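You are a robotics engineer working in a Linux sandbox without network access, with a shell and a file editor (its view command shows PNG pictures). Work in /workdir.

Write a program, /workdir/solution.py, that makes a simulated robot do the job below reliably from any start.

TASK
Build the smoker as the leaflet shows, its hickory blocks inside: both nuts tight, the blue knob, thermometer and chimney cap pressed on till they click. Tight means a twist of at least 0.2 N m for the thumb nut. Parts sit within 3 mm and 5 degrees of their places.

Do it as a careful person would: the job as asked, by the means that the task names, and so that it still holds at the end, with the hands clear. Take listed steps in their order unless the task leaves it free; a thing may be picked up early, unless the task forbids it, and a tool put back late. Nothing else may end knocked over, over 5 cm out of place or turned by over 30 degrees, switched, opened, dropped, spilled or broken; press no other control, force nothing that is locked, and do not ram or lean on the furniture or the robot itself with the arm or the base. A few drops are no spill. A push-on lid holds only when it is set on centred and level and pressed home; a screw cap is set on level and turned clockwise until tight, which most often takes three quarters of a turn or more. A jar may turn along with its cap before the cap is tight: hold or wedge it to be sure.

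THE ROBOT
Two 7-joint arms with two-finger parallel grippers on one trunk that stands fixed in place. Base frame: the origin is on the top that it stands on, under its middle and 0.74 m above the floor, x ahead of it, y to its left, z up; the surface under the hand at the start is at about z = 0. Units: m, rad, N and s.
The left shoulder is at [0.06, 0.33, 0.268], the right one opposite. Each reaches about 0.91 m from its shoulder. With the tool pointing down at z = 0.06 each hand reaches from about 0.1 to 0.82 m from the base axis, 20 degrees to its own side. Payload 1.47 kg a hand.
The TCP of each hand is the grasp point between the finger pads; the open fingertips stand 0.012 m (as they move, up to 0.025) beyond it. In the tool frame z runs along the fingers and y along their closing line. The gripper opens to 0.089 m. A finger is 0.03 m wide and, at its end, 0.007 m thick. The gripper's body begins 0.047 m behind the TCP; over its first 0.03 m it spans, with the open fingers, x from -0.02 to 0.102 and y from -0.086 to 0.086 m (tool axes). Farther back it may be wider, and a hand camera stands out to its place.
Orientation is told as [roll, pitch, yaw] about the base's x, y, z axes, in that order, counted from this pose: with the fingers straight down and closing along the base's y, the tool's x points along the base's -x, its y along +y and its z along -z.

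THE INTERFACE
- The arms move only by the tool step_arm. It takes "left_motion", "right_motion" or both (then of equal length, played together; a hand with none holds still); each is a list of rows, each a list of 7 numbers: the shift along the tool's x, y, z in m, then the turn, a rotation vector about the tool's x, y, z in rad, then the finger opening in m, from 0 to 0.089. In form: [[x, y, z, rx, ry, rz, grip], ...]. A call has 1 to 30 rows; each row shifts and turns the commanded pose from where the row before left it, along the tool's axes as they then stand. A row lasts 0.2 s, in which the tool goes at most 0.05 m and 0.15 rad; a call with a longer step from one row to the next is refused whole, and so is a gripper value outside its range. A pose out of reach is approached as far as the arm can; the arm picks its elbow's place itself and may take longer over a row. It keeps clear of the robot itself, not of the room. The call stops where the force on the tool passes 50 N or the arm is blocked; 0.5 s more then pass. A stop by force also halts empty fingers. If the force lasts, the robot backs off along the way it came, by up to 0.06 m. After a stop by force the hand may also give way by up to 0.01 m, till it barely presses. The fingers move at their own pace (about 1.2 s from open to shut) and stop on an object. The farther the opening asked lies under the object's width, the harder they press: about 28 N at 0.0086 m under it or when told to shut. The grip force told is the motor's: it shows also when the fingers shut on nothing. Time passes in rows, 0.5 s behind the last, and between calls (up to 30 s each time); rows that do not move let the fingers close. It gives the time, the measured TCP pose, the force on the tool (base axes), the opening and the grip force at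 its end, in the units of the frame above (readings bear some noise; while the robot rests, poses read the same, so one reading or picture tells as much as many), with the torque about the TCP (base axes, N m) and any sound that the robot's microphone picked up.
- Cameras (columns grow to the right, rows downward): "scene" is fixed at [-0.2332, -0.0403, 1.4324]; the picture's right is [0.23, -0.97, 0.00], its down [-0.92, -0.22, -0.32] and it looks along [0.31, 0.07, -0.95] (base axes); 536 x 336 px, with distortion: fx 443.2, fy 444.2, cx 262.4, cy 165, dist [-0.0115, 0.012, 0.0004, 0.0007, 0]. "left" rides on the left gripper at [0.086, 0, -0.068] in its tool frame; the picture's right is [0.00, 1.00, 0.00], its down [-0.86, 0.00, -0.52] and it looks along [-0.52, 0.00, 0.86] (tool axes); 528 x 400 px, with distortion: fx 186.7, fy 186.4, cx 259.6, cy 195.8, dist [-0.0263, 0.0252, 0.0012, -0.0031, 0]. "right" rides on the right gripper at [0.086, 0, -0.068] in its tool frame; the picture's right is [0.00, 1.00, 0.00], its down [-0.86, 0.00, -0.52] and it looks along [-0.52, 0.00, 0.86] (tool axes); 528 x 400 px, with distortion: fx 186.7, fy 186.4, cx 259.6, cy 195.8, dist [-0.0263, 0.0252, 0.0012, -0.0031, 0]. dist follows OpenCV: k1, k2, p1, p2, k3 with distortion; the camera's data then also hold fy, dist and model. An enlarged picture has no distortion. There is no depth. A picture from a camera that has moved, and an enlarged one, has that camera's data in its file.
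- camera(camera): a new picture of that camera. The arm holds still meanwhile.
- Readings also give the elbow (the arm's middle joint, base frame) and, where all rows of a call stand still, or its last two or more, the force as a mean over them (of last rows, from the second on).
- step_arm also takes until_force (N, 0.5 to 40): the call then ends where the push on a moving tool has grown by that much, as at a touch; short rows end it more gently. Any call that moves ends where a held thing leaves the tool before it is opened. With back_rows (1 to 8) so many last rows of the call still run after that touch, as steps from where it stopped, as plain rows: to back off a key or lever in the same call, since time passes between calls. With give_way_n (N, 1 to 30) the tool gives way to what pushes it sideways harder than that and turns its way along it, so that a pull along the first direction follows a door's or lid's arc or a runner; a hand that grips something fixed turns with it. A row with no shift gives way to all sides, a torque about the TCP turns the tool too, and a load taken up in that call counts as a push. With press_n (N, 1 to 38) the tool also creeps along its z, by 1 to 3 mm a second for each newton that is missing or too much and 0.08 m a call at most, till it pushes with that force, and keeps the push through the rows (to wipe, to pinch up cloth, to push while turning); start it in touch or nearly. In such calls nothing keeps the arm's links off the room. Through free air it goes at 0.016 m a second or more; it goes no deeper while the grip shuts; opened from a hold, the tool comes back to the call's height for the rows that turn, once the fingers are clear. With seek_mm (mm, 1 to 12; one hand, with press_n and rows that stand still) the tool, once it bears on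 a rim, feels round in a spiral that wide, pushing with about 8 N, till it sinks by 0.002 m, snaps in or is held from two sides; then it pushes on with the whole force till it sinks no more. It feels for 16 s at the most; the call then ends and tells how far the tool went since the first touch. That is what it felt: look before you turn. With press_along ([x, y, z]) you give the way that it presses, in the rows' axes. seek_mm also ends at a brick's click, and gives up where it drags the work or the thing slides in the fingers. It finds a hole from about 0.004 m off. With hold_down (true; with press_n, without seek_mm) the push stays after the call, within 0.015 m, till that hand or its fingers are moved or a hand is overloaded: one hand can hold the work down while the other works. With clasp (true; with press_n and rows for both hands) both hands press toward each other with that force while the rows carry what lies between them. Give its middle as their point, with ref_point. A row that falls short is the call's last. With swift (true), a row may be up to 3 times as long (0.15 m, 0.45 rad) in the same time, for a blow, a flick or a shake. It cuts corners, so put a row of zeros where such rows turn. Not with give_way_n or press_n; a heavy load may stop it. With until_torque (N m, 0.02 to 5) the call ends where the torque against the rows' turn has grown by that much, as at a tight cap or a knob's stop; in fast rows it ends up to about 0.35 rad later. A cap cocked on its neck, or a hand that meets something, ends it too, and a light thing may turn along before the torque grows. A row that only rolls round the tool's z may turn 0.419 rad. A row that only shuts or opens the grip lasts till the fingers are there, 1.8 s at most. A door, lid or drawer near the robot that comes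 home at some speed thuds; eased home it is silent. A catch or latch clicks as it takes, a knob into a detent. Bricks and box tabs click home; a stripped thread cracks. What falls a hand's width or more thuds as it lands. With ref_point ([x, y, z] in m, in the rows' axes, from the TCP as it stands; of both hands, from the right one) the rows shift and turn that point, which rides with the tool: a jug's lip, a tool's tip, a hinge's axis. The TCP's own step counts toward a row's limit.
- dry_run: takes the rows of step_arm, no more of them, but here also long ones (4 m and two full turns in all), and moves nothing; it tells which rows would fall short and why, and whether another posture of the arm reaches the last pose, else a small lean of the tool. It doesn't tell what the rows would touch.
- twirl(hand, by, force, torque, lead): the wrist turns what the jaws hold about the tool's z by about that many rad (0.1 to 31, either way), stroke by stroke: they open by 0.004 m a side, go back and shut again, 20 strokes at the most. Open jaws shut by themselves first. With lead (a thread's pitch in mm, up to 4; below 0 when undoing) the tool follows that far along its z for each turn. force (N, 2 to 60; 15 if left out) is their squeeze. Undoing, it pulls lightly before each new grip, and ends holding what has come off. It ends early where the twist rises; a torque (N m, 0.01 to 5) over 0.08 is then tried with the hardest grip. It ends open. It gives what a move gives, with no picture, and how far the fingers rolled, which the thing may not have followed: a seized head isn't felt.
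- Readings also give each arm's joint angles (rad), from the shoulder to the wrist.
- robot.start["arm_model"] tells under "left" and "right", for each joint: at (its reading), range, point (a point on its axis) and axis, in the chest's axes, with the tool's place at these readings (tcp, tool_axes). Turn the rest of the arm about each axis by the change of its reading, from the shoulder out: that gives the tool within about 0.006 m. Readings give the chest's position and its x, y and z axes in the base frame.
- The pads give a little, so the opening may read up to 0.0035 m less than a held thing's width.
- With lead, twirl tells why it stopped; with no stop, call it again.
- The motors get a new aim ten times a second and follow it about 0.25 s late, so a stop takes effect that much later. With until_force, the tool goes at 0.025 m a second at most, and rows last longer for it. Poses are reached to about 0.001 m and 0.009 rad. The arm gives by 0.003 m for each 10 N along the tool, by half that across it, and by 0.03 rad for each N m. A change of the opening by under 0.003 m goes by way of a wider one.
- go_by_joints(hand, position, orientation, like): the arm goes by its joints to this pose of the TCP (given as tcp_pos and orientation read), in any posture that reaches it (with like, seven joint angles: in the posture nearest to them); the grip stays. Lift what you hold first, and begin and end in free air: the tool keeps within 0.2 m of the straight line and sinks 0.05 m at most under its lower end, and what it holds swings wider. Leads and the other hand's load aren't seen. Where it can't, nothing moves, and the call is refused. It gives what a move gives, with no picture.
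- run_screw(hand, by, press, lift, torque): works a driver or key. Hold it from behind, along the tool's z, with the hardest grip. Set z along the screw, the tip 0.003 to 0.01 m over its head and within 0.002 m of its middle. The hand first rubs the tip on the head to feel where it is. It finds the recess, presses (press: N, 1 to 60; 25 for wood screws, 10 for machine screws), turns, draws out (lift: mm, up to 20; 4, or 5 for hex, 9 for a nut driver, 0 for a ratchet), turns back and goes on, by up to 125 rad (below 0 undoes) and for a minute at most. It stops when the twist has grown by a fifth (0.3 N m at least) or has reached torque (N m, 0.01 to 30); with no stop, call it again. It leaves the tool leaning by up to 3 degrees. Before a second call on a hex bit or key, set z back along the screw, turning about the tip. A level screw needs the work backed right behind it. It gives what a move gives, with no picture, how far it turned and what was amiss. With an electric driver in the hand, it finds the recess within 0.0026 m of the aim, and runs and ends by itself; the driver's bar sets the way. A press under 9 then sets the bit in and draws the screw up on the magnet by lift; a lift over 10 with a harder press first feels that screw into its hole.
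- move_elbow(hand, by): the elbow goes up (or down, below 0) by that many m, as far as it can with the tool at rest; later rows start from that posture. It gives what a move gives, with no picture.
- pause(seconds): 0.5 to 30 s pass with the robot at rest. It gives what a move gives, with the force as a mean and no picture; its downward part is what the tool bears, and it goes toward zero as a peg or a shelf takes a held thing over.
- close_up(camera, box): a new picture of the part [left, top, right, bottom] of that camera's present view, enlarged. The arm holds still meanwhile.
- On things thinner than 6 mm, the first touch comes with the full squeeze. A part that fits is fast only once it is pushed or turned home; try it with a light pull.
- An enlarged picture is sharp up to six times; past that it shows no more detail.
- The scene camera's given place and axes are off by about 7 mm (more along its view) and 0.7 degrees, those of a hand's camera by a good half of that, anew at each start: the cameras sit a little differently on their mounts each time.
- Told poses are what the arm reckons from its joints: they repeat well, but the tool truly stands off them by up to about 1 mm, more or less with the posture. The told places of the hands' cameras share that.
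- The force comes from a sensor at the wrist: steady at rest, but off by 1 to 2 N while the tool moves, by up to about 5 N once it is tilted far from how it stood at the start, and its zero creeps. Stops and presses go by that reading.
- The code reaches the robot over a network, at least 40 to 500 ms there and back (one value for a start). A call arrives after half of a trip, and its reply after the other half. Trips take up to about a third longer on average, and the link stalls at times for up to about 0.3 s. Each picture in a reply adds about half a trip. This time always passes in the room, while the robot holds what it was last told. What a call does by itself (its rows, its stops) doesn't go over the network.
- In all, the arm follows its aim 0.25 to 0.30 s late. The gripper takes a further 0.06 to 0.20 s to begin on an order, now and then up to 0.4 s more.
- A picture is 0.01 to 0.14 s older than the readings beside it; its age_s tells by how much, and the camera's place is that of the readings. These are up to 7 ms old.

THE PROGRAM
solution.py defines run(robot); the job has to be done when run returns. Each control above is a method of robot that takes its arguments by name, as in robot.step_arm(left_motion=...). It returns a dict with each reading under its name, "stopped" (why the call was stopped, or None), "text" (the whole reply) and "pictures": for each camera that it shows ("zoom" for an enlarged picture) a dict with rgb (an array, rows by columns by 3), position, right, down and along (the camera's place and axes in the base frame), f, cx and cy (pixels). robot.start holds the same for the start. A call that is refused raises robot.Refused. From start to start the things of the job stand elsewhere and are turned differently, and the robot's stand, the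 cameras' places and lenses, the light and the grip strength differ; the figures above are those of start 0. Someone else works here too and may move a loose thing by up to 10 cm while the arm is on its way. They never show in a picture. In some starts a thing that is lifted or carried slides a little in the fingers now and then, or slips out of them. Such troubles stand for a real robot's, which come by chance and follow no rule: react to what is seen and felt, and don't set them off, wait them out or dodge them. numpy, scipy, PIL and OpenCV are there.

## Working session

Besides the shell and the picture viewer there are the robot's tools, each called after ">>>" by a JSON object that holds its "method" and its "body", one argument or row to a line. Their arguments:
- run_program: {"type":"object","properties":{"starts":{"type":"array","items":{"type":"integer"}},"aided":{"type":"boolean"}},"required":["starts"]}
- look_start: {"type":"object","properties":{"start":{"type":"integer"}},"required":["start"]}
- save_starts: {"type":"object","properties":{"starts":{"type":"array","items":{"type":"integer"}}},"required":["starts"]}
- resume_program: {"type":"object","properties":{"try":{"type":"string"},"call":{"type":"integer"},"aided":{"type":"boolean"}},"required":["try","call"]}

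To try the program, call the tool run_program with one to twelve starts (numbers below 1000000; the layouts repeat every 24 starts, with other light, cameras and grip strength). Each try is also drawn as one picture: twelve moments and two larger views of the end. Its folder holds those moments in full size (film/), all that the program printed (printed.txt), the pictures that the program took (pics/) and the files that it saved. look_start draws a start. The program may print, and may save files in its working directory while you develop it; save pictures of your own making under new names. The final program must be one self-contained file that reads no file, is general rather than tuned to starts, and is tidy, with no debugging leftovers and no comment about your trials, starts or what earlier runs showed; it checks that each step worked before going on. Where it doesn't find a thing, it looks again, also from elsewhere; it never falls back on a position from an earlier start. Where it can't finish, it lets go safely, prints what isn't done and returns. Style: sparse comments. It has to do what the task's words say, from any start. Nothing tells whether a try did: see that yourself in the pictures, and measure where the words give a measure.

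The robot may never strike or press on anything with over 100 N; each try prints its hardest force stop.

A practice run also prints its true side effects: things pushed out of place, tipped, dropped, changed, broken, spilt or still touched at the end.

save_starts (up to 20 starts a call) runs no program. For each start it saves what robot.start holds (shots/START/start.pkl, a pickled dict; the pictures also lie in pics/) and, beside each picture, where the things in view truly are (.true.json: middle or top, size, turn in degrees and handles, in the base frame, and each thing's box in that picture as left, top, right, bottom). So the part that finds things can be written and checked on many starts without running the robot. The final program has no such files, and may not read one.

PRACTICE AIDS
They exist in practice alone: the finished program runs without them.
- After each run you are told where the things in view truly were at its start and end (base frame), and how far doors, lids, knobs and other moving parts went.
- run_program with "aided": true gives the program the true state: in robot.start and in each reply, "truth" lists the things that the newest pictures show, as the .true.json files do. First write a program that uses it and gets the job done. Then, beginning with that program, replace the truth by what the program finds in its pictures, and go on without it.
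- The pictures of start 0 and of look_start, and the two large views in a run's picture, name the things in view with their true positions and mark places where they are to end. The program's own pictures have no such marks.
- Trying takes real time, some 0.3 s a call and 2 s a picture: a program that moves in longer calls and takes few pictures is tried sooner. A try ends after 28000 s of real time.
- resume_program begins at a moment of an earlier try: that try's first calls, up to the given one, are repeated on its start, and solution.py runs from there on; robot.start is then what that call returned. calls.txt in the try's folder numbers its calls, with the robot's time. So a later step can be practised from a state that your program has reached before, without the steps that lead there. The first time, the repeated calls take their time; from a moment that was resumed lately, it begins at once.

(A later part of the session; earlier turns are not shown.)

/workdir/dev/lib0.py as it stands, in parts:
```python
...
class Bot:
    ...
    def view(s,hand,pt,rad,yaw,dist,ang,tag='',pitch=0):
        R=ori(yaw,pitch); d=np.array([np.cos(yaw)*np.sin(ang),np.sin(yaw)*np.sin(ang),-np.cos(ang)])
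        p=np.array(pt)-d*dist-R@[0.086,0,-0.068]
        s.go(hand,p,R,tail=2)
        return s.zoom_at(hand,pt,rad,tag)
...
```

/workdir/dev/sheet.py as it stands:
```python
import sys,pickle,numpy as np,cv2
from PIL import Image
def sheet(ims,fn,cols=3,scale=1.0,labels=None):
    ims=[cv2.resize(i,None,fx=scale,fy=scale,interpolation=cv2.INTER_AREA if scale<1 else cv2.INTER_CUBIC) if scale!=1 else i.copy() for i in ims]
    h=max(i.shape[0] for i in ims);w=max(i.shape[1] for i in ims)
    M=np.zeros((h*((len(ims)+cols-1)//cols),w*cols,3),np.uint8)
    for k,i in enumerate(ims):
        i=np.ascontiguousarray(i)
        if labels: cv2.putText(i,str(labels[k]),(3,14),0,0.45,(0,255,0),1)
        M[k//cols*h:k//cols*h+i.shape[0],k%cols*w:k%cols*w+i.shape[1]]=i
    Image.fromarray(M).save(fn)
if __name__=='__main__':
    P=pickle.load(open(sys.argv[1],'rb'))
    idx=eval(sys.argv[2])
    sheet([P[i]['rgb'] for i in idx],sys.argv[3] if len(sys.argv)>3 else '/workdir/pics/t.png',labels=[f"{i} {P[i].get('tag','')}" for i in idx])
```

View /workdir/pics/t.png

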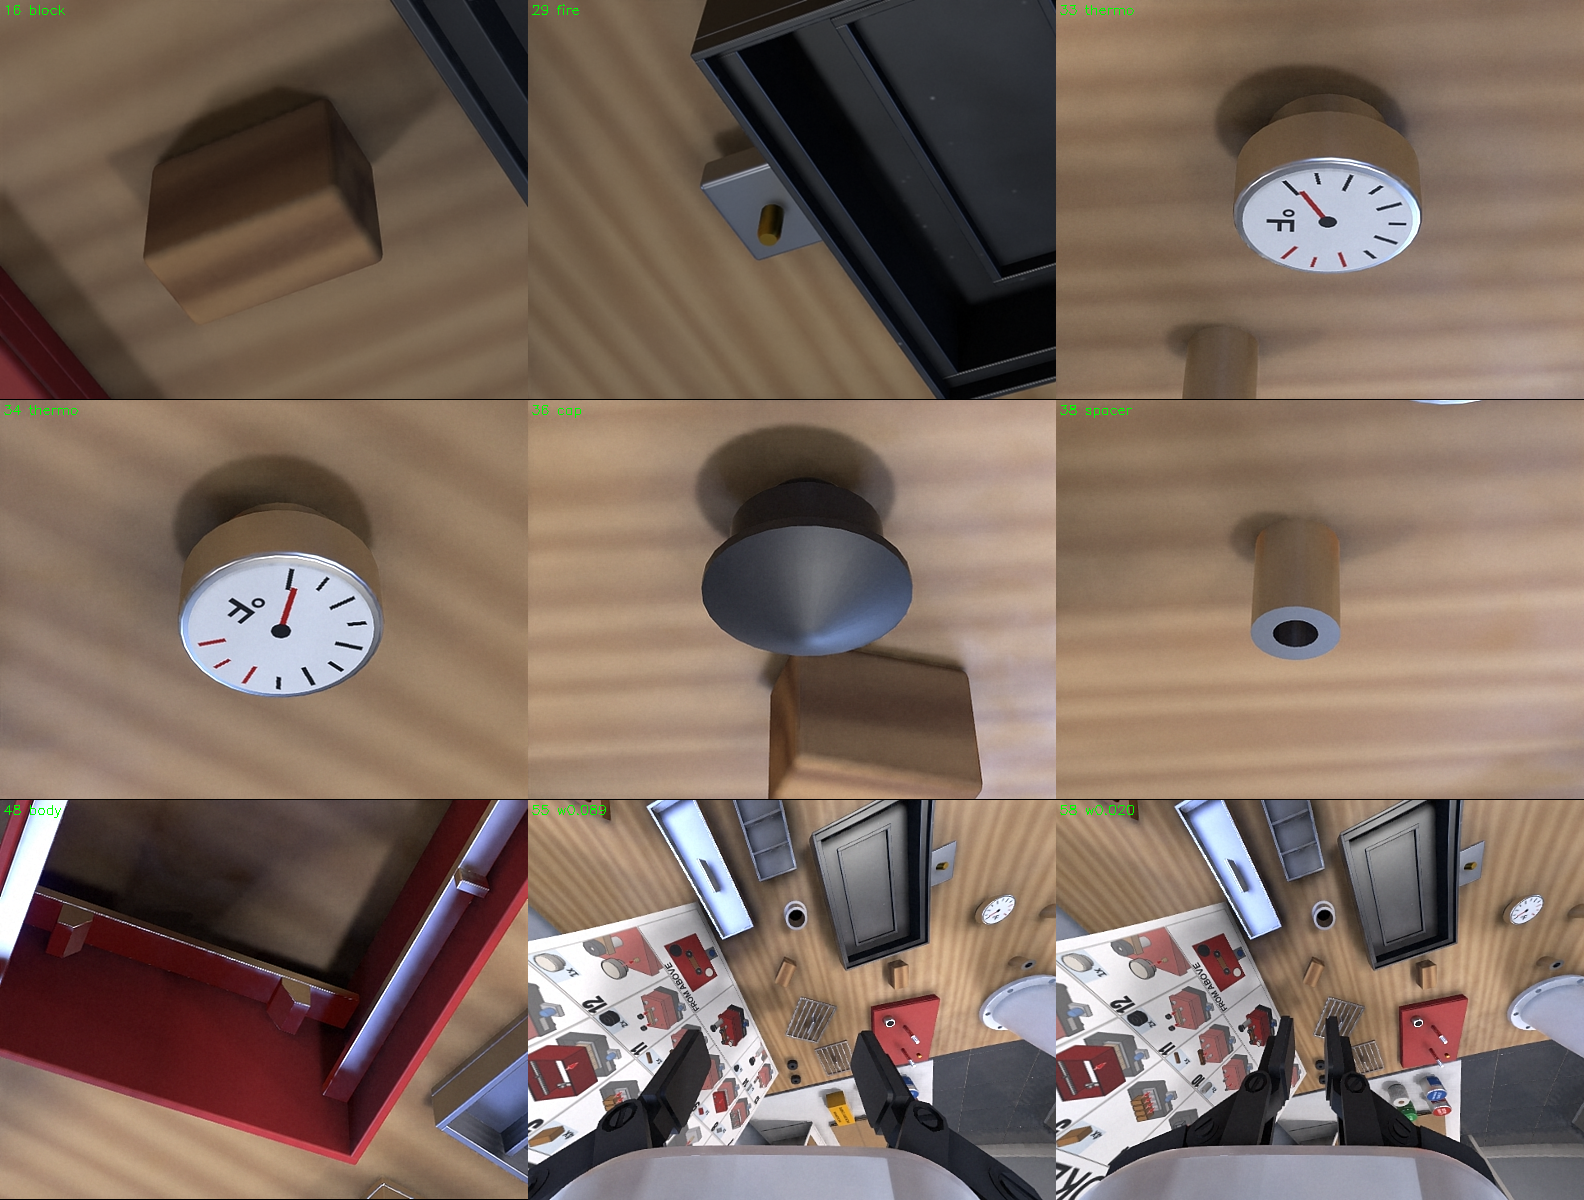

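```bash
mkdir -p /workdir/src && cd /workdir && cat > src/a_base.py <<'E'
"""Builds the tabletop smoker of the leaflet with two arms and their hand cameras."""
import cv2
import numpy as np
from scipy import fft, ndimage
from scipy.optimize import least_squares
from scipy.spatial.transform import Rotation

MM = 0.001
PI = np.pi


# ---------------------------------------------------------------- poses

def pose(x=0.0, y=0.0, z=0.0, yaw=0.0):
    c, s = np.cos(yaw), np.sin(yaw)
    return np.array([[c, -s, 0, x], [s, c, 0, y], [0, 0, 1, z], [0, 0, 0, 1.0]])


def twist(v):
    """The pose of a shift v[:3] and a rotation vector v[3:6]."""
    T = pose(*v[:3])
    T[:3, :3] = cv2.Rodrigues(np.array(v[3:6], float))[0]
    return T


def untwist(T):
    return np.r_[T[:3, 3], Rotation.from_matrix(T[:3, :3]).as_rotvec()]


def inv(T):
    out = np.eye(4)
    out[:3, :3] = T[:3, :3].T
    out[:3, 3] = -T[:3, :3].T @ T[:3, 3]
    return out


def apply(T, points):
    return np.asarray(points) @ T[:3, :3].T + T[:3, 3]


def raised(T, dz):
    return pose(z=dz) @ T


def at_height(T, z):
    return raised(T, z - T[2, 3])


def yaw_of(T):
    return np.arctan2(T[1, 0], T[0, 0])


def tilt_of(T):
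    return np.arccos(np.clip(T[2, 2], -1, 1))


def wrap(angle, period=2 * PI):
    return (angle + period / 2) % period - period / 2


def norm(v):
    return np.linalg.norm(v, axis=-1)


def apart(A, B):
    return norm(A[:2, 3] - B[:2, 3])

E
cat > src/b_shape.py <<'E'

# ---------------------------------------------------------------- shapes

class Shape:
    """Solids and their edges in a part's own frame; built in mm, kept in m."""

    def __init__(self, spacing=4.0):
        self.spacing = spacing
        self.boxes = np.zeros((0, 2, 3))
        self.drums = np.zeros((0, 5))
        self.points = np.zeros((0, 3))
        self.tangents = np.zeros((0, 3))

    def _edge(self, points, tangents):
        self.points = np.vstack([self.points, points * MM])
        self.tangents = np.vstack([self.tangents, np.broadcast_to(tangents, points.shape)])
        return self

    def line(self, a, b):
        a, b = np.array(a, float), np.array(b, float)
        n = max(1, round(norm(b - a) / self.spacing))
        return self._edge(a + np.outer((np.arange(n) + 0.5) / n, b - a), (b - a) / norm(b - a))

    def outline(self, corners, z):
        for a, b in zip(corners, np.roll(corners, 1, axis=0)):
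            self.line([*a, z], [*b, z])
        return self

    def rect(self, sx, sy, z, x=0, y=0):
        return self.outline(corners_of(sx, sy) + [x, y], z)

    def ring(self, d, z, x=0, y=0):
        a = np.linspace(0, 2 * PI, max(16, round(PI * d / self.spacing)), endpoint=False)
        c, s = np.cos(a), np.sin(a)
        return self._edge(np.c_[x + d / 2 * c, y + d / 2 * s, z + 0 * a], np.c_[-s, c, 0 * a])

    def prism(self, corners, z0, z1):
        for corner in corners:
            self.line([*corner, z0], [*corner, z1])
        return self.outline(corners, z0).outline(corners, z1)

    def solid(self, sx, sy, z0, z1, x=0, y=0):
        box = np.array([[[x - sx / 2, y - sy / 2, z0], [x + sx / 2, y + sy / 2, z1]]])
        self.boxes = np.vstack([self.boxes, box * MM])
        return self

    def box(self, sx, sy, z0, z1, x=0, y=0):
        return self.solid(sx, sy, z0, z1, x, y).prism(corners_of(sx, sy) + [x, y], z0, z1)

    def walls(self, sx, sy, thick, z0, z1):
        for side in (-1, 1):
            self.solid(sx, thick, z0, z1, y=side * (sy - thick) / 2)
            self.solid(thick, sy, z0, z1, x=side * (sx - thick) / 2)
        return self.rect(sx - 2 * thick, sy - 2 * thick, z1)

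    def tray(self, sx, sy, thick, z0, z1):
        return self.walls(sx, sy, thick, z0, z1).prism(corners_of(sx, sy), z0, z1)

    def barrel(self, d, z0, z1, x=0, y=0):
        self.drums = np.vstack([self.drums, np.array([x, y, d / 2, z0, z1]) * MM])
        return self

    def drum(self, d, z0, z1, x=0, y=0):
        return self.barrel(d, z0, z1, x, y).ring(d, z0, x, y).ring(d, z1, x, y)

    def edges_from(self, eye):
        """The edges that an eye sees, with the flanks of round solids."""
        points, tangents = [self.points], [self.tangents]
        for x, y, r, z0, z1 in self.drums:
            away = np.hypot(eye[0] - x, eye[1] - y)
            if away < 1.5 * r:
                continue
            n = max(2, round((z1 - z0) / MM / min(self.spacing, 2.5)))
            z = z0 + (z1 - z0) * (np.arange(n) + 0.5) / n
            for side in (-1, 1):
                a = np.arctan2(eye[1] - y, eye[0] - x) + side * np.arccos(r / away)
                points.append(np.c_[np.full(n, x + r * np.cos(a)), np.full(n, y + r * np.sin(a)), z])
                tangents.append(np.tile([0, 0, 1.0], (n, 1)))
        points, tangents = np.vstack(points), np.vstack(tangents)
        seen = ~self.hides(points, eye)
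        return points[seen], tangents[seen]

    def hides(self, points, eye, skin=0.15 * MM):
        rays = eye - points + 1e-9
        hidden = np.zeros(len(points), bool)
        for low, high in self.boxes:
            a, b = (low + skin - points) / rays, (high - skin - points) / rays
            hidden |= np.maximum(np.minimum(a, b).max(1), 0) < np.minimum(np.maximum(a, b).min(1), 1)
        flat = (rays[:, :2] ** 2).sum(1)
        for x, y, r, z0, z1 in self.drums:
            off = points[:, :2] - [x, y]
            mid = -(off * rays[:, :2]).sum(1) / flat
            half = np.sqrt(np.maximum(mid ** 2 - ((off ** 2).sum(1) - (r - skin) ** 2) / flat, 0))
            a, b = (z0 + skin - points[:, 2]) / rays[:, 2], (z1 - skin - points[:, 2]) / rays[:, 2]
            first = np.maximum(np.maximum(mid - half, np.minimum(a, b)), 0)
            hidden |= first < np.minimum(np.minimum(mid + half, np.maximum(a, b)), 1)
        return hidden


def corners_of(sx, sy):
    return np.array([[1, 1], [-1, 1], [-1, -1], [1, -1]]) * [sx / 2, sy / 2]

E
cat > dev/geo.py <<'E'
import sys,pickle; sys.path.insert(0,'/workdir/dev')
exec(open('/workdir/src/a_base.py').read()); exec(open('/workdir/src/b_shape.py').read())
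from sheet import sheet
class V:
    def __init__(s,P,C=np.eye(4)):
        s.K=np.array([[P['f'],0,P['cx']],[0,P.get('fy',P['f']),P['cy']],[0,0,1]]); s.rgb=P['rgb']
        if 'dist' in P: s.rgb=cv2.undistort(s.rgb,s.K,np.array(P['dist']))
        s.T0=pose(*P['position']); s.T0[:3,:3]=Rotation.from_matrix(np.c_[P['right'],P['down'],P['along']]).as_matrix(); s.T=s.T0@C; s.P=P
    def proj(s,X,T=None):
        q=apply(inv(s.T if T is None else T),X); return q[:,:2]/q[:,2:]*[s.K[0,0],s.K[1,1]]+s.K[:2,2]
    def ray(s,uv,T=None):
        T=s.T if T is None else T
        uv=np.atleast_2d(uv); d=np.c_[(uv-s.K[:2,2])/[s.K[0,0],s.K[1,1]],np.ones(len(uv))]@T[:3,:3].T
        return T[:3,3],d/norm(d)[:,None]
def tri(obs):
    A=np.zeros((3,3));b=np.zeros(3);R=[]
    for v,uv in obs:
        o,d=v.ray(np.array(uv,float)); M=np.eye(3)-np.outer(d[0],d[0]); A+=M;b+=M@o;R.append((M,o))
    X=np.linalg.solve(A,b); return X,max(norm(M@(X-o)) for M,o in R)
E
cat > t.py <<'E'
exec(open('/workdir/dev/geo.py').read())
P=pickle.load(open('runs/007_start0/p.pkl','rb'))+pickle.load(open('runs/006_start0/p.pkl','rb'))
st=pickle.load(open('shots/0/start.pkl','rb'))
out={}
for cam in('left','right'):
    vs=[V(p) for p in P if p['cam']==cam and p['f']<520 and not p['tag'].startswith('w0.0') ]+[V(st['pictures'][cam])]
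    sift=cv2.SIFT_create(contrastThreshold=0.02,enable_precise_upscale=True); F=[sift.detectAndCompute(cv2.cvtColor(v.rgb,cv2.COLOR_RGB2GRAY),None) for v in vs]
    M=[]
    def res(i,j,a,b,x):
        C=twist(x)
        o1,d1=vs[i].ray(a+x[6:8],vs[i].T0@C);o2,d2=vs[j].ray(b+x[6:8],vs[j].T0@C); t=(o2-o1)/norm(o2-o1)
        return (np.cross(d1,d2)@t)/np.sqrt(norm(np.cross(t,d1))**2+norm(np.cross(t,d2))**2)
    for i in range(len(vs)):
        for j in range(i):
            if norm(vs[i].T[:3,3]-vs[j].T[:3,3])<0.03: continue
            m=[a for a,b in cv2.BFMatcher().knnMatch(F[i][1],F[j][1],k=2) if a.distance<0.75*b.distance]
            if len(m)<5: continue
            a=np.array([F[i][0][k.queryIdx].pt for k in m]);b=np.array([F[j][0][k.trainIdx].pt for k in m])
            ok=abs(res(i,j,a,b,np.zeros(8)))<0.03
            if ok.sum()>5: M.append((i,j,a[ok],b[ok]))
    x=np.zeros(8)
    for sc in(0.005,0.002,0.001):
        r=least_squares(lambda x:np.concatenate([res(*m,x) for m in M]),x,loss='cauchy',f_scale=sc,x_scale=[1e-3]*6+[1,1]);x=r.x
    print(cam,len(vs),len(M),len(r.fun),np.round(x[:6]*1000,2),x[6:],np.median(abs(r.fun)))
    out[cam]=x[:6]
pickle.dump(out,open('dev/cal0.pkl','wb'))
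for p in P[:60:6]:
    T=pose(*p['tool'][0]);T[:3,:3]=p['tool'][1]; print(p['cam'],np.round(untwist(inv(T)@V(p).T0)*1000,1))
E
python3 t.py
```

```text
left 11 19 203 [  0.79 -24.71  39.08   5.33  -0.34   0.33] [0.36237807 0.85783179] 0.004234184923844807
right 23 55 837 [ 3.28  0.84 -0.92  0.4  -3.   -5.34] [1.09061787 0.41984527] 0.003183469476478101
left [ 8.730e+01 -3.000e-01 -6.780e+01 -4.260e+02 -4.254e+02  1.528e+03]
left [ 8.5700e+01  1.0000e-01 -6.7500e+01 -4.2530e+02 -4.2710e+02  1.5287e+03]
left [ 8.7200e+01 -1.0000e-01 -6.7800e+01 -4.2480e+02 -4.2480e+02  1.5267e+03]
left [  87.6    0.   -67.3 -425.3 -425.4 1526.3]
left [ 8.6200e+01  2.0000e-01 -6.8500e+01 -4.2730e+02 -4.2490e+02  1.5271e+03]
left [ 8.5700e+01  6.0000e-01 -6.7700e+01 -4.2470e+02 -4.2640e+02  1.5303e+03]
right [ 8.6200e+01  6.0000e-01 -6.8400e+01 -4.2620e+02 -4.2350e+02  1.5289e+03]
right [ 8.6700e+01  1.0000e+00 -6.8400e+01 -4.2550e+02 -4.2730e+02  1.5303e+03]
right [ 8.6700e+01 -4.0000e-01 -6.8400e+01 -4.2570e+02 -4.2420e+02  1.5265e+03]
right [ 8.5700e+01  2.0000e-01 -6.8500e+01 -4.2480e+02 -4.2620e+02  1.5306e+03]
```

```bash
cd /workdir && cat > t.py <<'E'
exec(open('/workdir/dev/geo.py').read())
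np.set_printoptions(suppress=True,linewidth=200)
P=pickle.load(open('runs/007_start0/p.pkl','rb'));Q=pickle.load(open('runs/006_start0/p.pkl','rb'))
for p in P[:6]+P[18:23]+P[55:]+Q[:12]:
    T=pose(*p['tool'][0]);T[:3,:3]=p['tool'][1]; print(p['cam'],p['tag'],p['position'],np.round(untwist(inv(T)@V(p).T0)*1000,1))
for s in range(8):
    d=pickle.load(open(f'shots/{s}/start.pkl','rb'))
    for h in('left','right'):
        T=pose(*d[h+'_tcp_pos']);T[:3,:3]=Rotation.from_euler('xyz',d[h+'_orientation']).as_matrix()@np.diag([-1,1,-1]);p=d['pictures'][h]
        print(s,h,np.round(untwist(inv(T)@V(p).T0)*1000,1),p['f'],p['cx'],p['cy'],p['rgb'].shape,p['dist'], d['pictures']['scene']['f'])
E
python3 t.py
```

```text
left lid [0.2674 0.2943 0.2765] [  87.3   -0.3  -67.8 -426.  -425.4 1528. ]
left lid [0.2674 0.2943 0.2764] [  87.3   -0.3  -67.7 -426.2 -425.1 1527.8]
left lid [0.2674 0.2943 0.2764] [  87.3   -0.3  -67.7 -426.2 -425.1 1527.8]
left lid [0.5136 0.1907 0.2816] [  86.7    1.1  -67.6 -424.8 -426.8 1528.7]
left lid [0.5135 0.1909 0.2817] [  86.6    1.   -67.7 -424.9 -426.6 1528.8]
left lid [0.5135 0.1909 0.2817] [  86.6    1.   -67.7 -424.8 -426.5 1528.8]
left fire [ 0.2735 -0.0124  0.287 ] [  87.6    0.   -67.3 -425.3 -425.4 1526.3]
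left fire [ 0.2736 -0.0124  0.287 ] [  87.5   -0.1  -67.3 -425.3 -425.3 1525.8]
left fire [ 0.2736 -0.0124  0.287 ] [  87.5   -0.1  -67.3 -425.3 -425.2 1525.7]
left fire [ 0.2736 -0.0124  0.287 ] [  87.5   -0.1  -67.3 -425.4 -425.2 1525.7]
left full [ 0.2736 -0.0124  0.287 ] [  87.5   -0.1  -67.3 -425.4 -425.2 1525.7]
right w0.089 [ 0.4179 -0.0313  0.3181] [  87.4   -0.   -68.  -426.5 -426.4 1528. ]
right w0.060 [ 0.4179 -0.0313  0.318 ] [  87.4   -0.   -68.  -426.4 -426.4 1528. ]
right w0.040 [ 0.4179 -0.0313  0.318 ] [  87.3   -0.1  -68.  -426.5 -426.4 1527.9]
right w0.020 [ 0.4179 -0.0313  0.318 ] [  87.4   -0.   -68.  -426.4 -426.5 1527.9]
right w0.000 [ 0.4179 -0.0312  0.3179] [  87.3   -0.   -68.  -426.5 -426.5 1527.8]
right  [ 0.42   -0.0003  0.2578] [  86.4   -1.   -68.5 -427.4 -424.8 1527. ]
right leaf [ 0.42   -0.0003  0.2578] [  86.4   -1.   -68.5 -427.4 -424.8 1527. ]
right leaf [ 0.42   -0.0003  0.2578] [  86.4   -1.   -68.5 -427.4 -424.8 1527. ]
right leaf [ 0.42   -0.0003  0.2578] [  86.4   -1.   -68.5 -427.4 -424.8 1527. ]
right leaf [ 0.42   -0.0003  0.2578] [  86.4   -1.   -68.5 -427.5 -424.9 1527. ]
right fire [0.2779 0.0221 0.2191] [  87.3   -0.7  -68.4 -426.8 -426.1 1528.9]
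right fire [ 0.117  -0.0693  0.2073] [  87.4   -0.2  -68.1 -425.7 -424.9 1527.6]
right fire [ 0.326  -0.157   0.2106] [  87.1    0.6  -68.7 -425.3 -423.9 1527.7]
right wood [ 0.4082 -0.1084  0.2096] [  87.3   -0.5  -68.5 -425.3 -425.3 1526.6]
right wood [ 0.2475 -0.1985  0.1972] [  86.7   -0.3  -68.5 -424.3 -426.6 1528.5]
right wood [ 0.3803 -0.2702  0.1996] [  87.1    0.2  -68.9 -421.3 -425.  1530.4]
right drip [ 0.502  -0.0787  0.2144] [  87.4   -0.4  -68.3 -427.  -425.3 1528.3]
0 left [  86.6   -0.7  -67.2 -425.8 -426.5 1527.3] 186.7 259.6 195.8 (400, 528, 3) [-0.0263  0.0252  0.0012 -0.0031  0.    ] 443.2
0 right [  86.9   -0.7  -68.3 -425.7 -426.1 1527.9] 186.7 259.6 195.8 (400, 528, 3) [-0.0263  0.0252  0.0012 -0.0031  0.    ] 443.2
1 left [  87.7    0.7  -67.  -427.2 -424.5 1529.5] 186.7 259.6 195.8 (400, 528, 3) [-0.0263  0.0252  0.0012 -0.0031  0.    ] 430.4
1 right [  87.2    0.8  -69.  -426.8 -424.8 1528.8] 186.7 259.6 195.8 (400, 528, 3) [-0.0263  0.0252  0.0012 -0.0031  0.    ] 430.4
2 left [  86.3   -0.8  -67.5 -426.7 -426.5 1527.6] 186.7 259.6 195.8 (400, 528, 3) [-0.0263  0.0252  0.0012 -0.0031  0.    ] 448.1
2 right [  85.9   -1.1  -68.6 -426.7 -426.9 1528.3] 186.7 259.6 195.8 (400, 528, 3) [-0.0263  0.0252  0.0012 -0.0031  0.    ] 448.1
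3 left [  86.9   -1.3  -67.4 -426.3 -425.1 1526.8] 186.7 259.6 195.8 (400, 528, 3) [-0.0263  0.0252  0.0012 -0.0031  0.    ] 329.0
3 right [  87.1   -0.8  -68.6 -425.2 -425.6 1527.7] 186.7 259.6 195.8 (400, 528, 3) [-0.0263  0.0252  0.0012 -0.0031  0.    ] 329.0
4 left [  86.3    1.1  -67.  -425.5 -425.7 1528.9] 186.7 259.6 195.8 (400, 528, 3) [-0.0263  0.0252  0.0012 -0.0031  0.    ] 448.1
4 right [  86.     0.8  -68.7 -427.4 -425.  1529.2] 186.7 259.6 195.8 (400, 528, 3) [-0.0263  0.0252  0.0012 -0.0031  0.    ] 448.1
5 left [  86.5    1.2  -67.1 -424.6 -426.3 1529.2] 186.7 259.6 195.8 (400, 528, 3) [-0.0263  0.0252  0.0012 -0.0031  0.    ] 380.1
5 right [  86.5    1.3  -68.9 -424.7 -425.8 1529.5] 186.7 259.6 195.8 (400, 528, 3) [-0.0263  0.0252  0.0012 -0.0031  0.    ] 380.1
6 left [  87.4   -0.9  -67.2 -426.9 -424.3 1531.2] 186.7 259.6 195.8 (400, 528, 3) [-0.0263  0.0252  0.0012 -0.0031  0.    ] 448.1
6 right [  87.6   -0.6  -68.8 -425.5 -425.7 1531.8] 186.7 259.6 195.8 (400, 528, 3) [-0.0263  0.0252  0.0012 -0.0031  0.    ] 448.1
7 left [  86.1   -0.7  -67.1 -428.7 -426.5 1528.9] 186.7 259.6 195.8 (400, 528, 3) [-0.0263  0.0252  0.0012 -0.0031  0.    ] 398.2
7 right [  85.9   -0.8  -68.6 -428.6 -425.6 1528.6] 186.7 259.6 195.8 (400, 528, 3) [-0.0263  0.0252  0.0012 -0.0031  0.    ] 398.2
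```

```bash
cd /workdir && cat > src/d_view.py <<'E'

# ---------------------------------------------------------------- fitting shapes to pictures

class View:
    """A picture without distortion, its camera's pose, and the things (shape, pose) that hide parts of it."""

    def __init__(self, picture, T, blinds=()):
        self.f = np.array([picture["f"], picture.get("fy", picture["f"])])
        self.centre = np.array([picture["cx"], picture["cy"]]) - PIXEL_SHIFT
        self.T, self.blinds = T, list(blinds)
        self.rgb = np.ascontiguousarray(picture["rgb"], np.uint8)
        self.size = np.array(self.rgb.shape[1::-1])
        if picture.get("dist") is not None:
            K = np.array([[self.f[0], 0, self.centre[0]], [0, self.f[1], self.centre[1]], [0, 0, 1]])
            maps = cv2.initUndistortRectifyMap(K, np.array(picture["dist"], float), None, K,
                                               tuple(self.size.tolist()), cv2.CV_32FC1)
            self.rgb = cv2.remap(self.rgb, *maps, cv2.INTER_CUBIC, borderMode=cv2.BORDER_REPLICATE)
        # Brightness, redness and yellowness, on a log scale so that exposure drops out of differences.
        mix = np.float32([[0.33, 0.34, 0.33], [1.2, -1.2, 0], [0.5, 0.5, -1]])
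        self.tone = cv2.GaussianBlur(np.log(self.rgb + np.float32(25)) @ mix.T, (0, 0), 0.6)

    def project(self, points):
        q = apply(inv(self.T), points)
        depth = np.maximum(q[..., 2], 1e-3)
        return q[..., :2] / depth[..., None] * self.f + self.centre, depth

    def shows(self, points, others=()):
        uv, _ = self.project(points)
        seen = ((uv > 2) & (uv < self.size - 3)).all(1)
        for shape, T in [*self.blinds, *others]:
            back = inv(T)
            seen[seen] = ~shape.hides(apply(back, points[seen]), apply(back, self.T[:3, 3]))
        return seen

    def tones(self, uv):
        return cv2.remap(self.tone, uv.astype(np.float32), None, cv2.INTER_LINEAR, borderMode=cv2.BORDER_REPLICATE)


class Traces:
    """For each visible edge point of a shape, the picture's edges that cross its normal nearby."""

    def __init__(self, view, shape, T, reach, others=()):
        points, tangents = shape.edges_from(apply(inv(T), view.T[:3, 3]))
        uv, depth = view.project(apply(T, points))
        along = (view.project(apply(T, points + tangents * 1e-4))[0] - uv) / 1e-4
        scale = view.f[0] / depth
        keep = view.shows(apply(T, points), others) & (norm(along) > 0.25 * scale)
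        self.view, self.points, self.scale = view, points[keep], scale[keep]
        if not keep.any():
            return
        uv, along = uv[keep], along[keep] / norm(along[keep])[:, None]
        self.normals = along[:, ::-1] * [1, -1]
        zoom = np.median(self.scale)
        steps = np.arange(-int(reach * zoom) - 5, int(reach * zoom) + 6)
        lines = uv[:, None] + steps[:, None] * self.normals[:, None]
        spread = np.clip(0.3 * MM * zoom, 0.6, 1.5)
        profile = sum(view.tones(lines + k * spread * along[:, None]) for k in range(-2, 3)) / 5
        blur = np.clip(0.15 * MM * zoom, 0.6, 1.4)
        slope = norm(ndimage.gaussian_filter1d(profile, blur, axis=1, order=1)) * np.hypot(blur, 0.8)
        left, mid, right = slope[:, :-2], slope[:, 1:-1], slope[:, 2:]
        peaks = np.where((mid > left) & (mid >= right), mid, 0)
        places = steps[1:-1] + np.clip((right - left) / np.maximum(2 * (2 * mid - left - right), 1e-6), -0.5, 0.5)
        best = np.argsort(-peaks, axis=1)[:, :10]
        strength = np.take_along_axis(peaks, best, 1)
        self.weights = strength ** 3 / (strength ** 3 + 0.016 ** 3) * (0.7 + 0.3 * strength / (strength + 0.06))
        self.places = np.take_along_axis(places, best, 1) + (uv * self.normals).sum(1)[:, None]

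    def expected(self, T):
        return (self.view.project(apply(T, self.points))[0] * self.normals).sum(1)

    def slopes(self, T):
        here = self.expected(T)
        return np.stack([(self.expected(T @ twist(step)) - here) / 1e-5 for step in np.eye(6) * 1e-5], 1)

    def matches(self, T, blur):
        """Each point's distance to its likely edge (px), that edge's support, and the tolerance used (px)."""
        sigma = np.maximum(blur * self.scale, 0.7)
        off = self.places - self.expected(T)[:, None]
        near = self.weights * np.exp(-0.5 * (off / sigma[:, None]) ** 2)
        return (near * off).sum(1) / (near.sum(1) + 1e-9), near.max(1), sigma

    def scores(self, T, moves, blur):
        """The support for each of many small moves of the shape."""
        shifts = np.rint(2 * self.slopes(T) @ moves.T).astype(int)
        span = abs(shifts).max()
        off = (self.places - self.expected(T)[:, None])[:, :, None] - np.arange(-span, span + 1) / 2
        sigma = np.maximum(blur * self.scale, 0.7)[:, None, None]
        table = (self.weights[:, :, None] * np.exp(-0.5 * (off / sigma) ** 2)).max(1)
        return np.take_along_axis(table, shifts + span, 1).sum(0)


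def trace(views, shape, T, reach, others=()):
    found = (Traces(view, shape, T, reach, others) for view in views)
    return [t for t in found if len(t.points)]


def slide(shape, T, views, reach, turn, others=()):
    """The best pose among shifts (up to reach) and turns in the shape's own plane."""
    radius = norm(shape.points[:, :2]).max()
    step = max(reach / 8, 0.3 * MM)
    shifts = np.arange(-8, 9) * reach / 8
    turns = np.linspace(-turn, turn, 2 * min(int(np.ceil(turn * radius / step)), 7) + 1)
    moves = np.array([[x, y, 0, 0, 0, a] for x in shifts for y in shifts for a in turns])
    traces = trace(views, shape, T, 1.2 * reach + turn * radius, others)
    if not traces:
        return T
    return T @ twist(moves[np.argmax(sum(t.scores(T, moves, 0.7 * step) for t in traces))])


def settle(shape, T, views, freedom, others=(), blurs=(0.6, 0.3, 0.15)):
    """Draws a nearly right pose onto the edges; freedom is the spread allowed for each of its six parts."""
    start, freedom = T, np.maximum(freedom, 1e-7)
    for blur in np.array(blurs) * MM:
        traces = trace(views, shape, T, 4 * blur, others)
        for _ in range(6):
            H, g = np.diag(freedom ** -2), -untwist(inv(start) @ T) * freedom ** -2
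            for t in traces:
                off, near, sigma = t.matches(T, blur)
                J, weight = t.slopes(T), near / (near + 0.15) / sigma ** 2
                H, g = H + J.T @ (J * weight[:, None]), g + J.T @ (weight * off)
            T = T @ twist(np.linalg.solve(H, g))
    return T


def support(shape, T, views, others=(), blur=0.35 * MM):
    """How well the pictures bear out the shape's edges at this pose, from 0 to 1."""
    near = [t.matches(T, blur)[1] for t in trace(views, shape, T, 3 * blur, others)]
    return sum(n.sum() for n in near) / max(sum(len(n) for n in near), 12)

E
cat >> dev/geo.py <<'E'
PIXEL_SHIFT=0.0
exec(open('/workdir/src/d_view.py').read())
np.set_printoptions(suppress=True,linewidth=200,precision=2)
def toolT(p):
    T=pose(*p['tool'][0]);T[:3,:3]=p['tool'][1]; return T
MOUNT0=twist(np.array([86.5,0,-68,-425.5,-425.5,1528.5])/1000)
def fingers(w):
    s=Shape(); w=w*1000
    for k in(-1,1): s.solid(34,14,-40,26 if w<60 else 14,y=k*(w/2+6)); s.solid(34,50,-70,-15,y=k*(w/2+25))
    return s.solid(50,170,-80,-45,x=-0)
def mk(p,C=np.eye(4),src='cam'):
    T0=V(p).T0 if src=='cam' else toolT(p)@MOUNT0
    v=View(p,T0@C,[(fingers(p['w']),toolT(p))]); v.T0=T0; v.cam=p['cam']; return v
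def overlay(v,items,scale=1,others=()):
    im=cv2.resize(v.rgb,None,fx=scale,fy=scale,interpolation=cv2.INTER_CUBIC)
    for shape,T in items:
        for t in trace([v],shape,T,0.001,others):
            uv=(v.project(apply(T,t.points))[0]+.5)*scale-.5; n=t.matches(T,0.00035)[1]
            for q,k in zip(uv,n): cv2.circle(im,(int(q[0]*16),int(q[1]*16)),16,(0,255,0) if k>0.4 else (255,0,255),-1,cv2.LINE_AA,4)
    return im
def joint(make,x0,sig,views,blurs=(1.5,1,0.6,0.4,0.25,0.15,0.15),verbose=True):
    """make(x)->(items[(shape,T)], camera poses)"""
    x=np.array(x0,float);sig=np.array(sig,float)
    for blur in blurs:
        items,cams=make(x)
        for v,c in zip(views,cams): v.T=c
        tr=[]
        for k,(s,T) in enumerate(items):
            for j,v in enumerate(views):
                for t in trace([v],s,T,4*blur*MM):
                    t.idx=None; t.k=k;t.j=j; tr.append(t)
        def allp(s,T,v):
            h=s.hides; s.hides=lambda p,e: np.zeros(len(p),bool); r=s.edges_from(apply(inv(T),v.T[:3,3]))[0]; s.hides=h; return r
        def pred(x):
            items,cams=make(x); out=[]
            for v,c in zip(views,cams): v.T=c
            for t in tr:
                s,T=items[t.k]; A=allp(s,T,t.view)
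                idx=np.argmin(norm(t.points[:,None]-A[None]),1)
                out.append((t.view.project(apply(T,A[idx]))[0]*t.normals).sum(1))
            return np.concatenate(out)
        p0=pred(x); J=np.stack([(pred(x+np.eye(len(x))[i]*1e-3)-p0)/1e-3 for i in range(len(x))],1)
        K=max(t.places.shape[1] for t in tr)
        pl=np.vstack([np.pad(t.places,((0,0),(0,K-t.places.shape[1]))) for t in tr]);W=np.vstack([np.pad(t.weights,((0,0),(0,K-t.places.shape[1]))) for t in tr]);sc=np.concatenate([t.scale for t in tr]);sg=np.maximum(blur*MM*sc,0.7)
        d=np.zeros(len(x))
        for it in range(15):
            off=pl-(p0+J@d)[:,None]; near=W*np.exp(-.5*(off/sg[:,None])**2); r=(near*off).sum(1)/(near.sum(1)+1e-9); n=near.max(1); w=n/(n+.15)/sg**2
            H=J.T@(J*w[:,None])+np.diag(sig**-2.); d+=np.linalg.solve(H,J.T@(w*r)-(x+d-x0)*sig**-2.)
        x=x+d
    pred(x)
    if verbose: print('support %.3f rms mm %.3f'%(n.mean(),np.sqrt((n*(r/sc*1000)**2).sum()/n.sum())))
    return x,np.sqrt(np.diag(np.linalg.inv(H)))
def ortho(v,T,z,sx,sy,res=0.25):
    xs=np.arange(-sx/2,sx/2,res);ys=np.arange(sy/2,-sy/2,-res)
    G=np.stack([*np.meshgrid(xs,ys),np.full((len(ys),len(xs)),z)],-1)*MM
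    im=cv2.remap(v.rgb,v.project(apply(T,G))[0].astype(np.float32),None,cv2.INTER_CUBIC)
    return im
E
cat > t.py <<'E'
exec(open('/workdir/dev/geo.py').read())
P=pickle.load(open('runs/007_start0/p.pkl','rb'));Q=pickle.load(open('runs/006_start0/p.pkl','rb'))
T=pose(0.288+0.0215,0.025,0,-PI/2)
s=Shape(5).tray(180,125,3,5,47)
ims=[]
for i in (18,23,28,39,41,43,45):
    v=mk(P[i]); T1=slide(s,T,[v],0.008,0.02); T1=settle(s,T1,[v],np.array([5,5,5,10,10,20])*MM,blurs=(1,.6,.3,.15)); print(i,untwist(inv(T)@T1)*1000,support(s,T1,[v]))
    ims.append(overlay(v,[(s,T1)]))
    if i in(18,45): ims.append((255*(ortho(v,T1,47,210,158,0.4)/255)**0.6).astype(np.uint8))
sheet(ims,'pics/t.png')
E
python3 t.py
```

```text
18 [ 0.06  2.22 -0.21  6.62  0.36  1.84] 0.8200742160976578
23 [-1.   -0.76 -0.48  0.82  5.11 -0.14] 0.6120199719922992
28 [ 1.89 -0.06  0.19 -2.66 -0.99 -0.88] 0.6402609683494574
39 [ 2.02  3.52 -1.98  2.21  1.69 -4.96] 0.7514912181097771
41 [-1.85  2.24 -2.02 -6.09 -2.28 -5.41] 0.764273464181017
43 [-0.88 -2.42 -1.58  0.26 -0.91 -7.05] 0.8552982812520158
45 [ 4.29 -1.28 -2.66 13.53 -4.8  -8.59] 0.7743569627490766
```

View /workdir/pics/t.png

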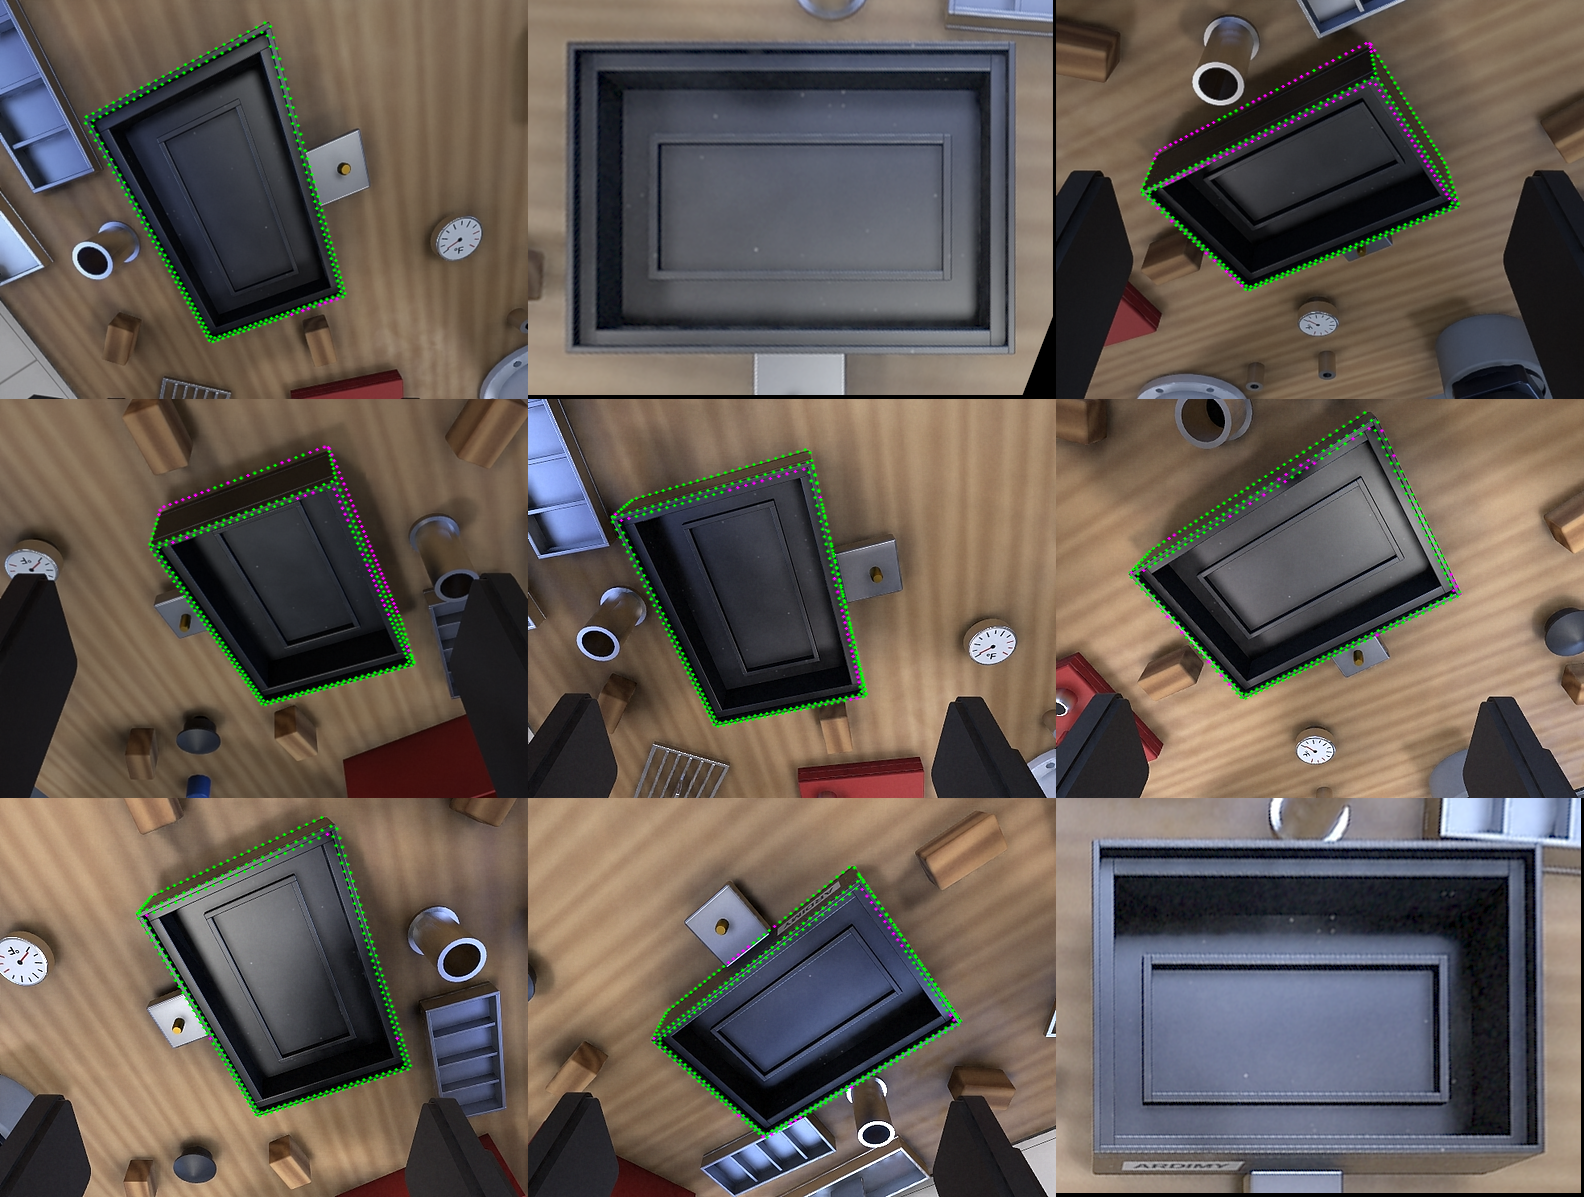

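```bash
cd /workdir && cat > t.py <<'E'
exec(open('/workdir/dev/geo.py').read())
P=pickle.load(open('runs/007_start0/p.pkl','rb'));Q=pickle.load(open('runs/006_start0/p.pkl','rb'))
ps=[P[i] for i in (0,3,6,9,10,11,18,23,28,33,34,39,41,43,45,22,27,32,40,42,44,46)]+[Q[i] for i in (5,6,7,8,9,10,17,18,19)]
for src in('cam','tool'):
  vs=[mk(p,src=src) for p in ps]
  for v in vs: v.c0=v.centre.copy()
  def make(x):
    C=dict(left=twist(x[:6]*MM),right=twist(x[6:12]*MM))
    F=pose(x[12]*MM,x[13]*MM,0,-PI/2+x[14]*MM)
    items=[(Shape(8).rect(x[15],x[16],x[17]),F),(Shape(4).ring(x[20],55).ring(x[21],55),pose(x[18]*MM,x[19]*MM)),
      (Shape(8).rect(x[25],x[26],x[27]),pose(x[22]*MM,x[23]*MM,0,x[24]*MM)),
      (Shape(8).rect(124,54,18),pose(x[28]*MM,x[29]*MM,0,x[30]*MM))]
    for v in vs: v.centre=v.c0-(x[31:33] if v.f[0]<190 else x[33:35])
    return items,[v.T0@C[v.cam] for v in vs]
  x0=np.r_[0,-1,0,0,0,0, 3.3,0.8,-1,0.4,-3,-5.3, 309.5,25,0,180,125,47, 419,13,30,23, 282,332,-97*17.453,180,125,14, 419,-105,-94*17.453,.5,.5,.5,.5]
  sig=np.r_[[5]*3,[8]*3,[5]*3,[8]*3,1,1,10,1,1,.5,1,1,2,2,1,1,10,1,1,5,1,1,10,1,1,1,1]
  x,e=joint(make,x0,sig,vs,blurs=(2.5,1.5,1,.6,.4,.25,.15))
  print(src,x[:12],x[12:18],x[18:22],x[22:28],x[28:31],x[31:],e,sep='\n')
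  pickle.dump(x,open(f'dev/cal0_{src}.pkl','wb'))
E
time python3 t.py
```

```text
support 0.699 rms mm 0.494
cam
[-0.62 -1.64  0.02  2.22  1.97  3.22  3.76  1.3  -0.45  2.26 -1.68 -5.58]
[310.35  24.22  -3.11 177.83 122.46  44.82]
[418.83  11.59  22.19  22.18]
[  282.19   332.09 -1688.07   179.37   124.62    17.86]
[  419.24  -105.72 -1650.44]
[0.4  0.75 0.33 1.3 ]
[0.18 0.14 0.09 0.37 0.54 0.29 0.08 0.07 0.04 0.29 0.39 0.19 0.03 0.03 0.4  0.07 0.05 0.05 0.03 0.03 0.04 0.04 0.05 0.06 0.74 0.12 0.1  0.08 0.03 0.04 0.6  0.06 0.05 0.11 0.08]
support 0.663 rms mm 0.536
tool
[-0.7  -1.93  1.03  0.55 -0.36  1.88  3.58  2.27 -1.68  3.79 -3.08 -4.89]
[310.7   24.6   -1.82 178.93 122.63  44.14]
[419.75  12.23  21.85  21.83]
[  282.63   333.07 -1686.4    178.75   124.34    17.97]
[  419.7   -105.03 -1652.52]
[1.01 0.61 1.16 0.86]
[0.18 0.14 0.08 0.38 0.55 0.3  0.09 0.08 0.04 0.31 0.41 0.2  0.03 0.03 0.4  0.07 0.05 0.05 0.04 0.03 0.06 0.06 0.05 0.06 0.75 0.12 0.1  0.08 0.03 0.04 0.6  0.06 0.05 0.11 0.09]
real	0m10.995s
user	0m9.909s
sys	0m0.332s
```

```bash
cd /workdir && cat > t.py <<'E'
exec(open('/workdir/dev/geo.py').read())
P=pickle.load(open('runs/007_start0/p.pkl','rb'));Q=pickle.load(open('runs/006_start0/p.pkl','rb'))
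ps=[P[i] for i in (0,3,6,9,10,11,18,23,28,33,34,39,41,43,45,22,27,32,40,42,44,46)]+[Q[i] for i in (5,6,7,8,9,10,17,18,19)]
for src in('tool','cam'):
  vs=[mk(p,src=src) for p in ps]
  for v in vs: v.c0=v.centre.copy()
  def make(x):
    C=dict(left=twist(x[:6]*MM),right=twist(x[6:12]*MM))
    F=pose(x[12]*MM,x[13]*MM,0,-PI/2+x[14]*MM)
    items=[(Shape(8).rect(x[15],x[16],x[17]).rect(x[15]-2*x[35],x[16]-2*x[35],x[17]),F),(Shape(4).ring(x[20],55).ring(x[21],55),pose(x[18]*MM,x[19]*MM)),
      (Shape(8).rect(x[25],x[26],x[27]),pose(x[22]*MM,x[23]*MM,0,x[24]*MM)),
      (Shape(8).rect(124,54,18).rect(124-2*x[36],54-2*x[36],18),pose(x[28]*MM,x[29]*MM,0,x[30]*MM))]
    for v in vs: v.centre=v.c0-(x[31:33] if v.f[0]<190 else x[33:35])
    return items,[v.T0@C[v.cam] for v in vs]
  x0=np.r_[-0.6,-1.6,0,2,2,3, 3.7,1.3,-.5,2,-2,-5.5, 309.5,25,0,180,125,47, 419,12,28,22, 282,332,-1688,180,125,18, 419,-105,-1650,.5,.5,.5,.5,3,2]
  sig=np.r_[[5]*3,[8]*3,[5]*3,[8]*3,1,1,10,1,1,.5,1,1,2,2,1,1,10,1,1,5,1,1,10,1,1,1,1,1,1]
  s1=sig.copy(); s1[[15,16,17,20,21,25,26,31,32,33,34,35,36]]=0.01
  x,e=joint(make,x0,s1,vs,blurs=(1.5,1,.6,.4))
  x,e=joint(make,x,sig,vs,blurs=(.6,.4,.25,.15))
  print(src,x[:12],x[12:18],x[18:22],x[22:28],x[28:31],x[31:],sep='\n')
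  pickle.dump(x,open(f'dev/cal0_{src}.pkl','wb'))
items,_=make(x)
sheet([overlay(vs[i],items) for i in(1,6,13,23,26,29)],'pics/t.png')
E
time python3 t.py
```

```text
support 0.606 rms mm 0.603
support 0.640 rms mm 0.556
tool
[-0.26 -2.09 -0.23 -0.74 -2.86  2.66  3.49  1.59 -0.97  1.47 -4.71 -5.69]
[310.43  24.85  -0.58 180.   124.8   46.75]
[419.44  12.3   29.44  21.69]
[  282.37   332.82 -1687.44   179.43   124.8     18.5 ]
[  419.6   -104.97 -1650.51]
[1.37 0.84 2.28 0.72 2.6  2.86]
support 0.650 rms mm 0.537
support 0.690 rms mm 0.507
cam
[ 0.56 -1.68 -0.37  0.52 -0.59  3.39  3.94  0.98 -0.4   0.36 -2.33 -6.31]
[309.91  24.09  -0.68 180.   124.79  46.5 ]
[418.75  11.62  29.06  22.16]
[  282.     332.01 -1689.09   179.47   124.83    18.03]
[  419.08  -105.66 -1649.24]
[0.38 0.78 0.39 0.6  2.61 2.88]
real	0m17.789s
user	0m18.408s
sys	0m0.292s
```

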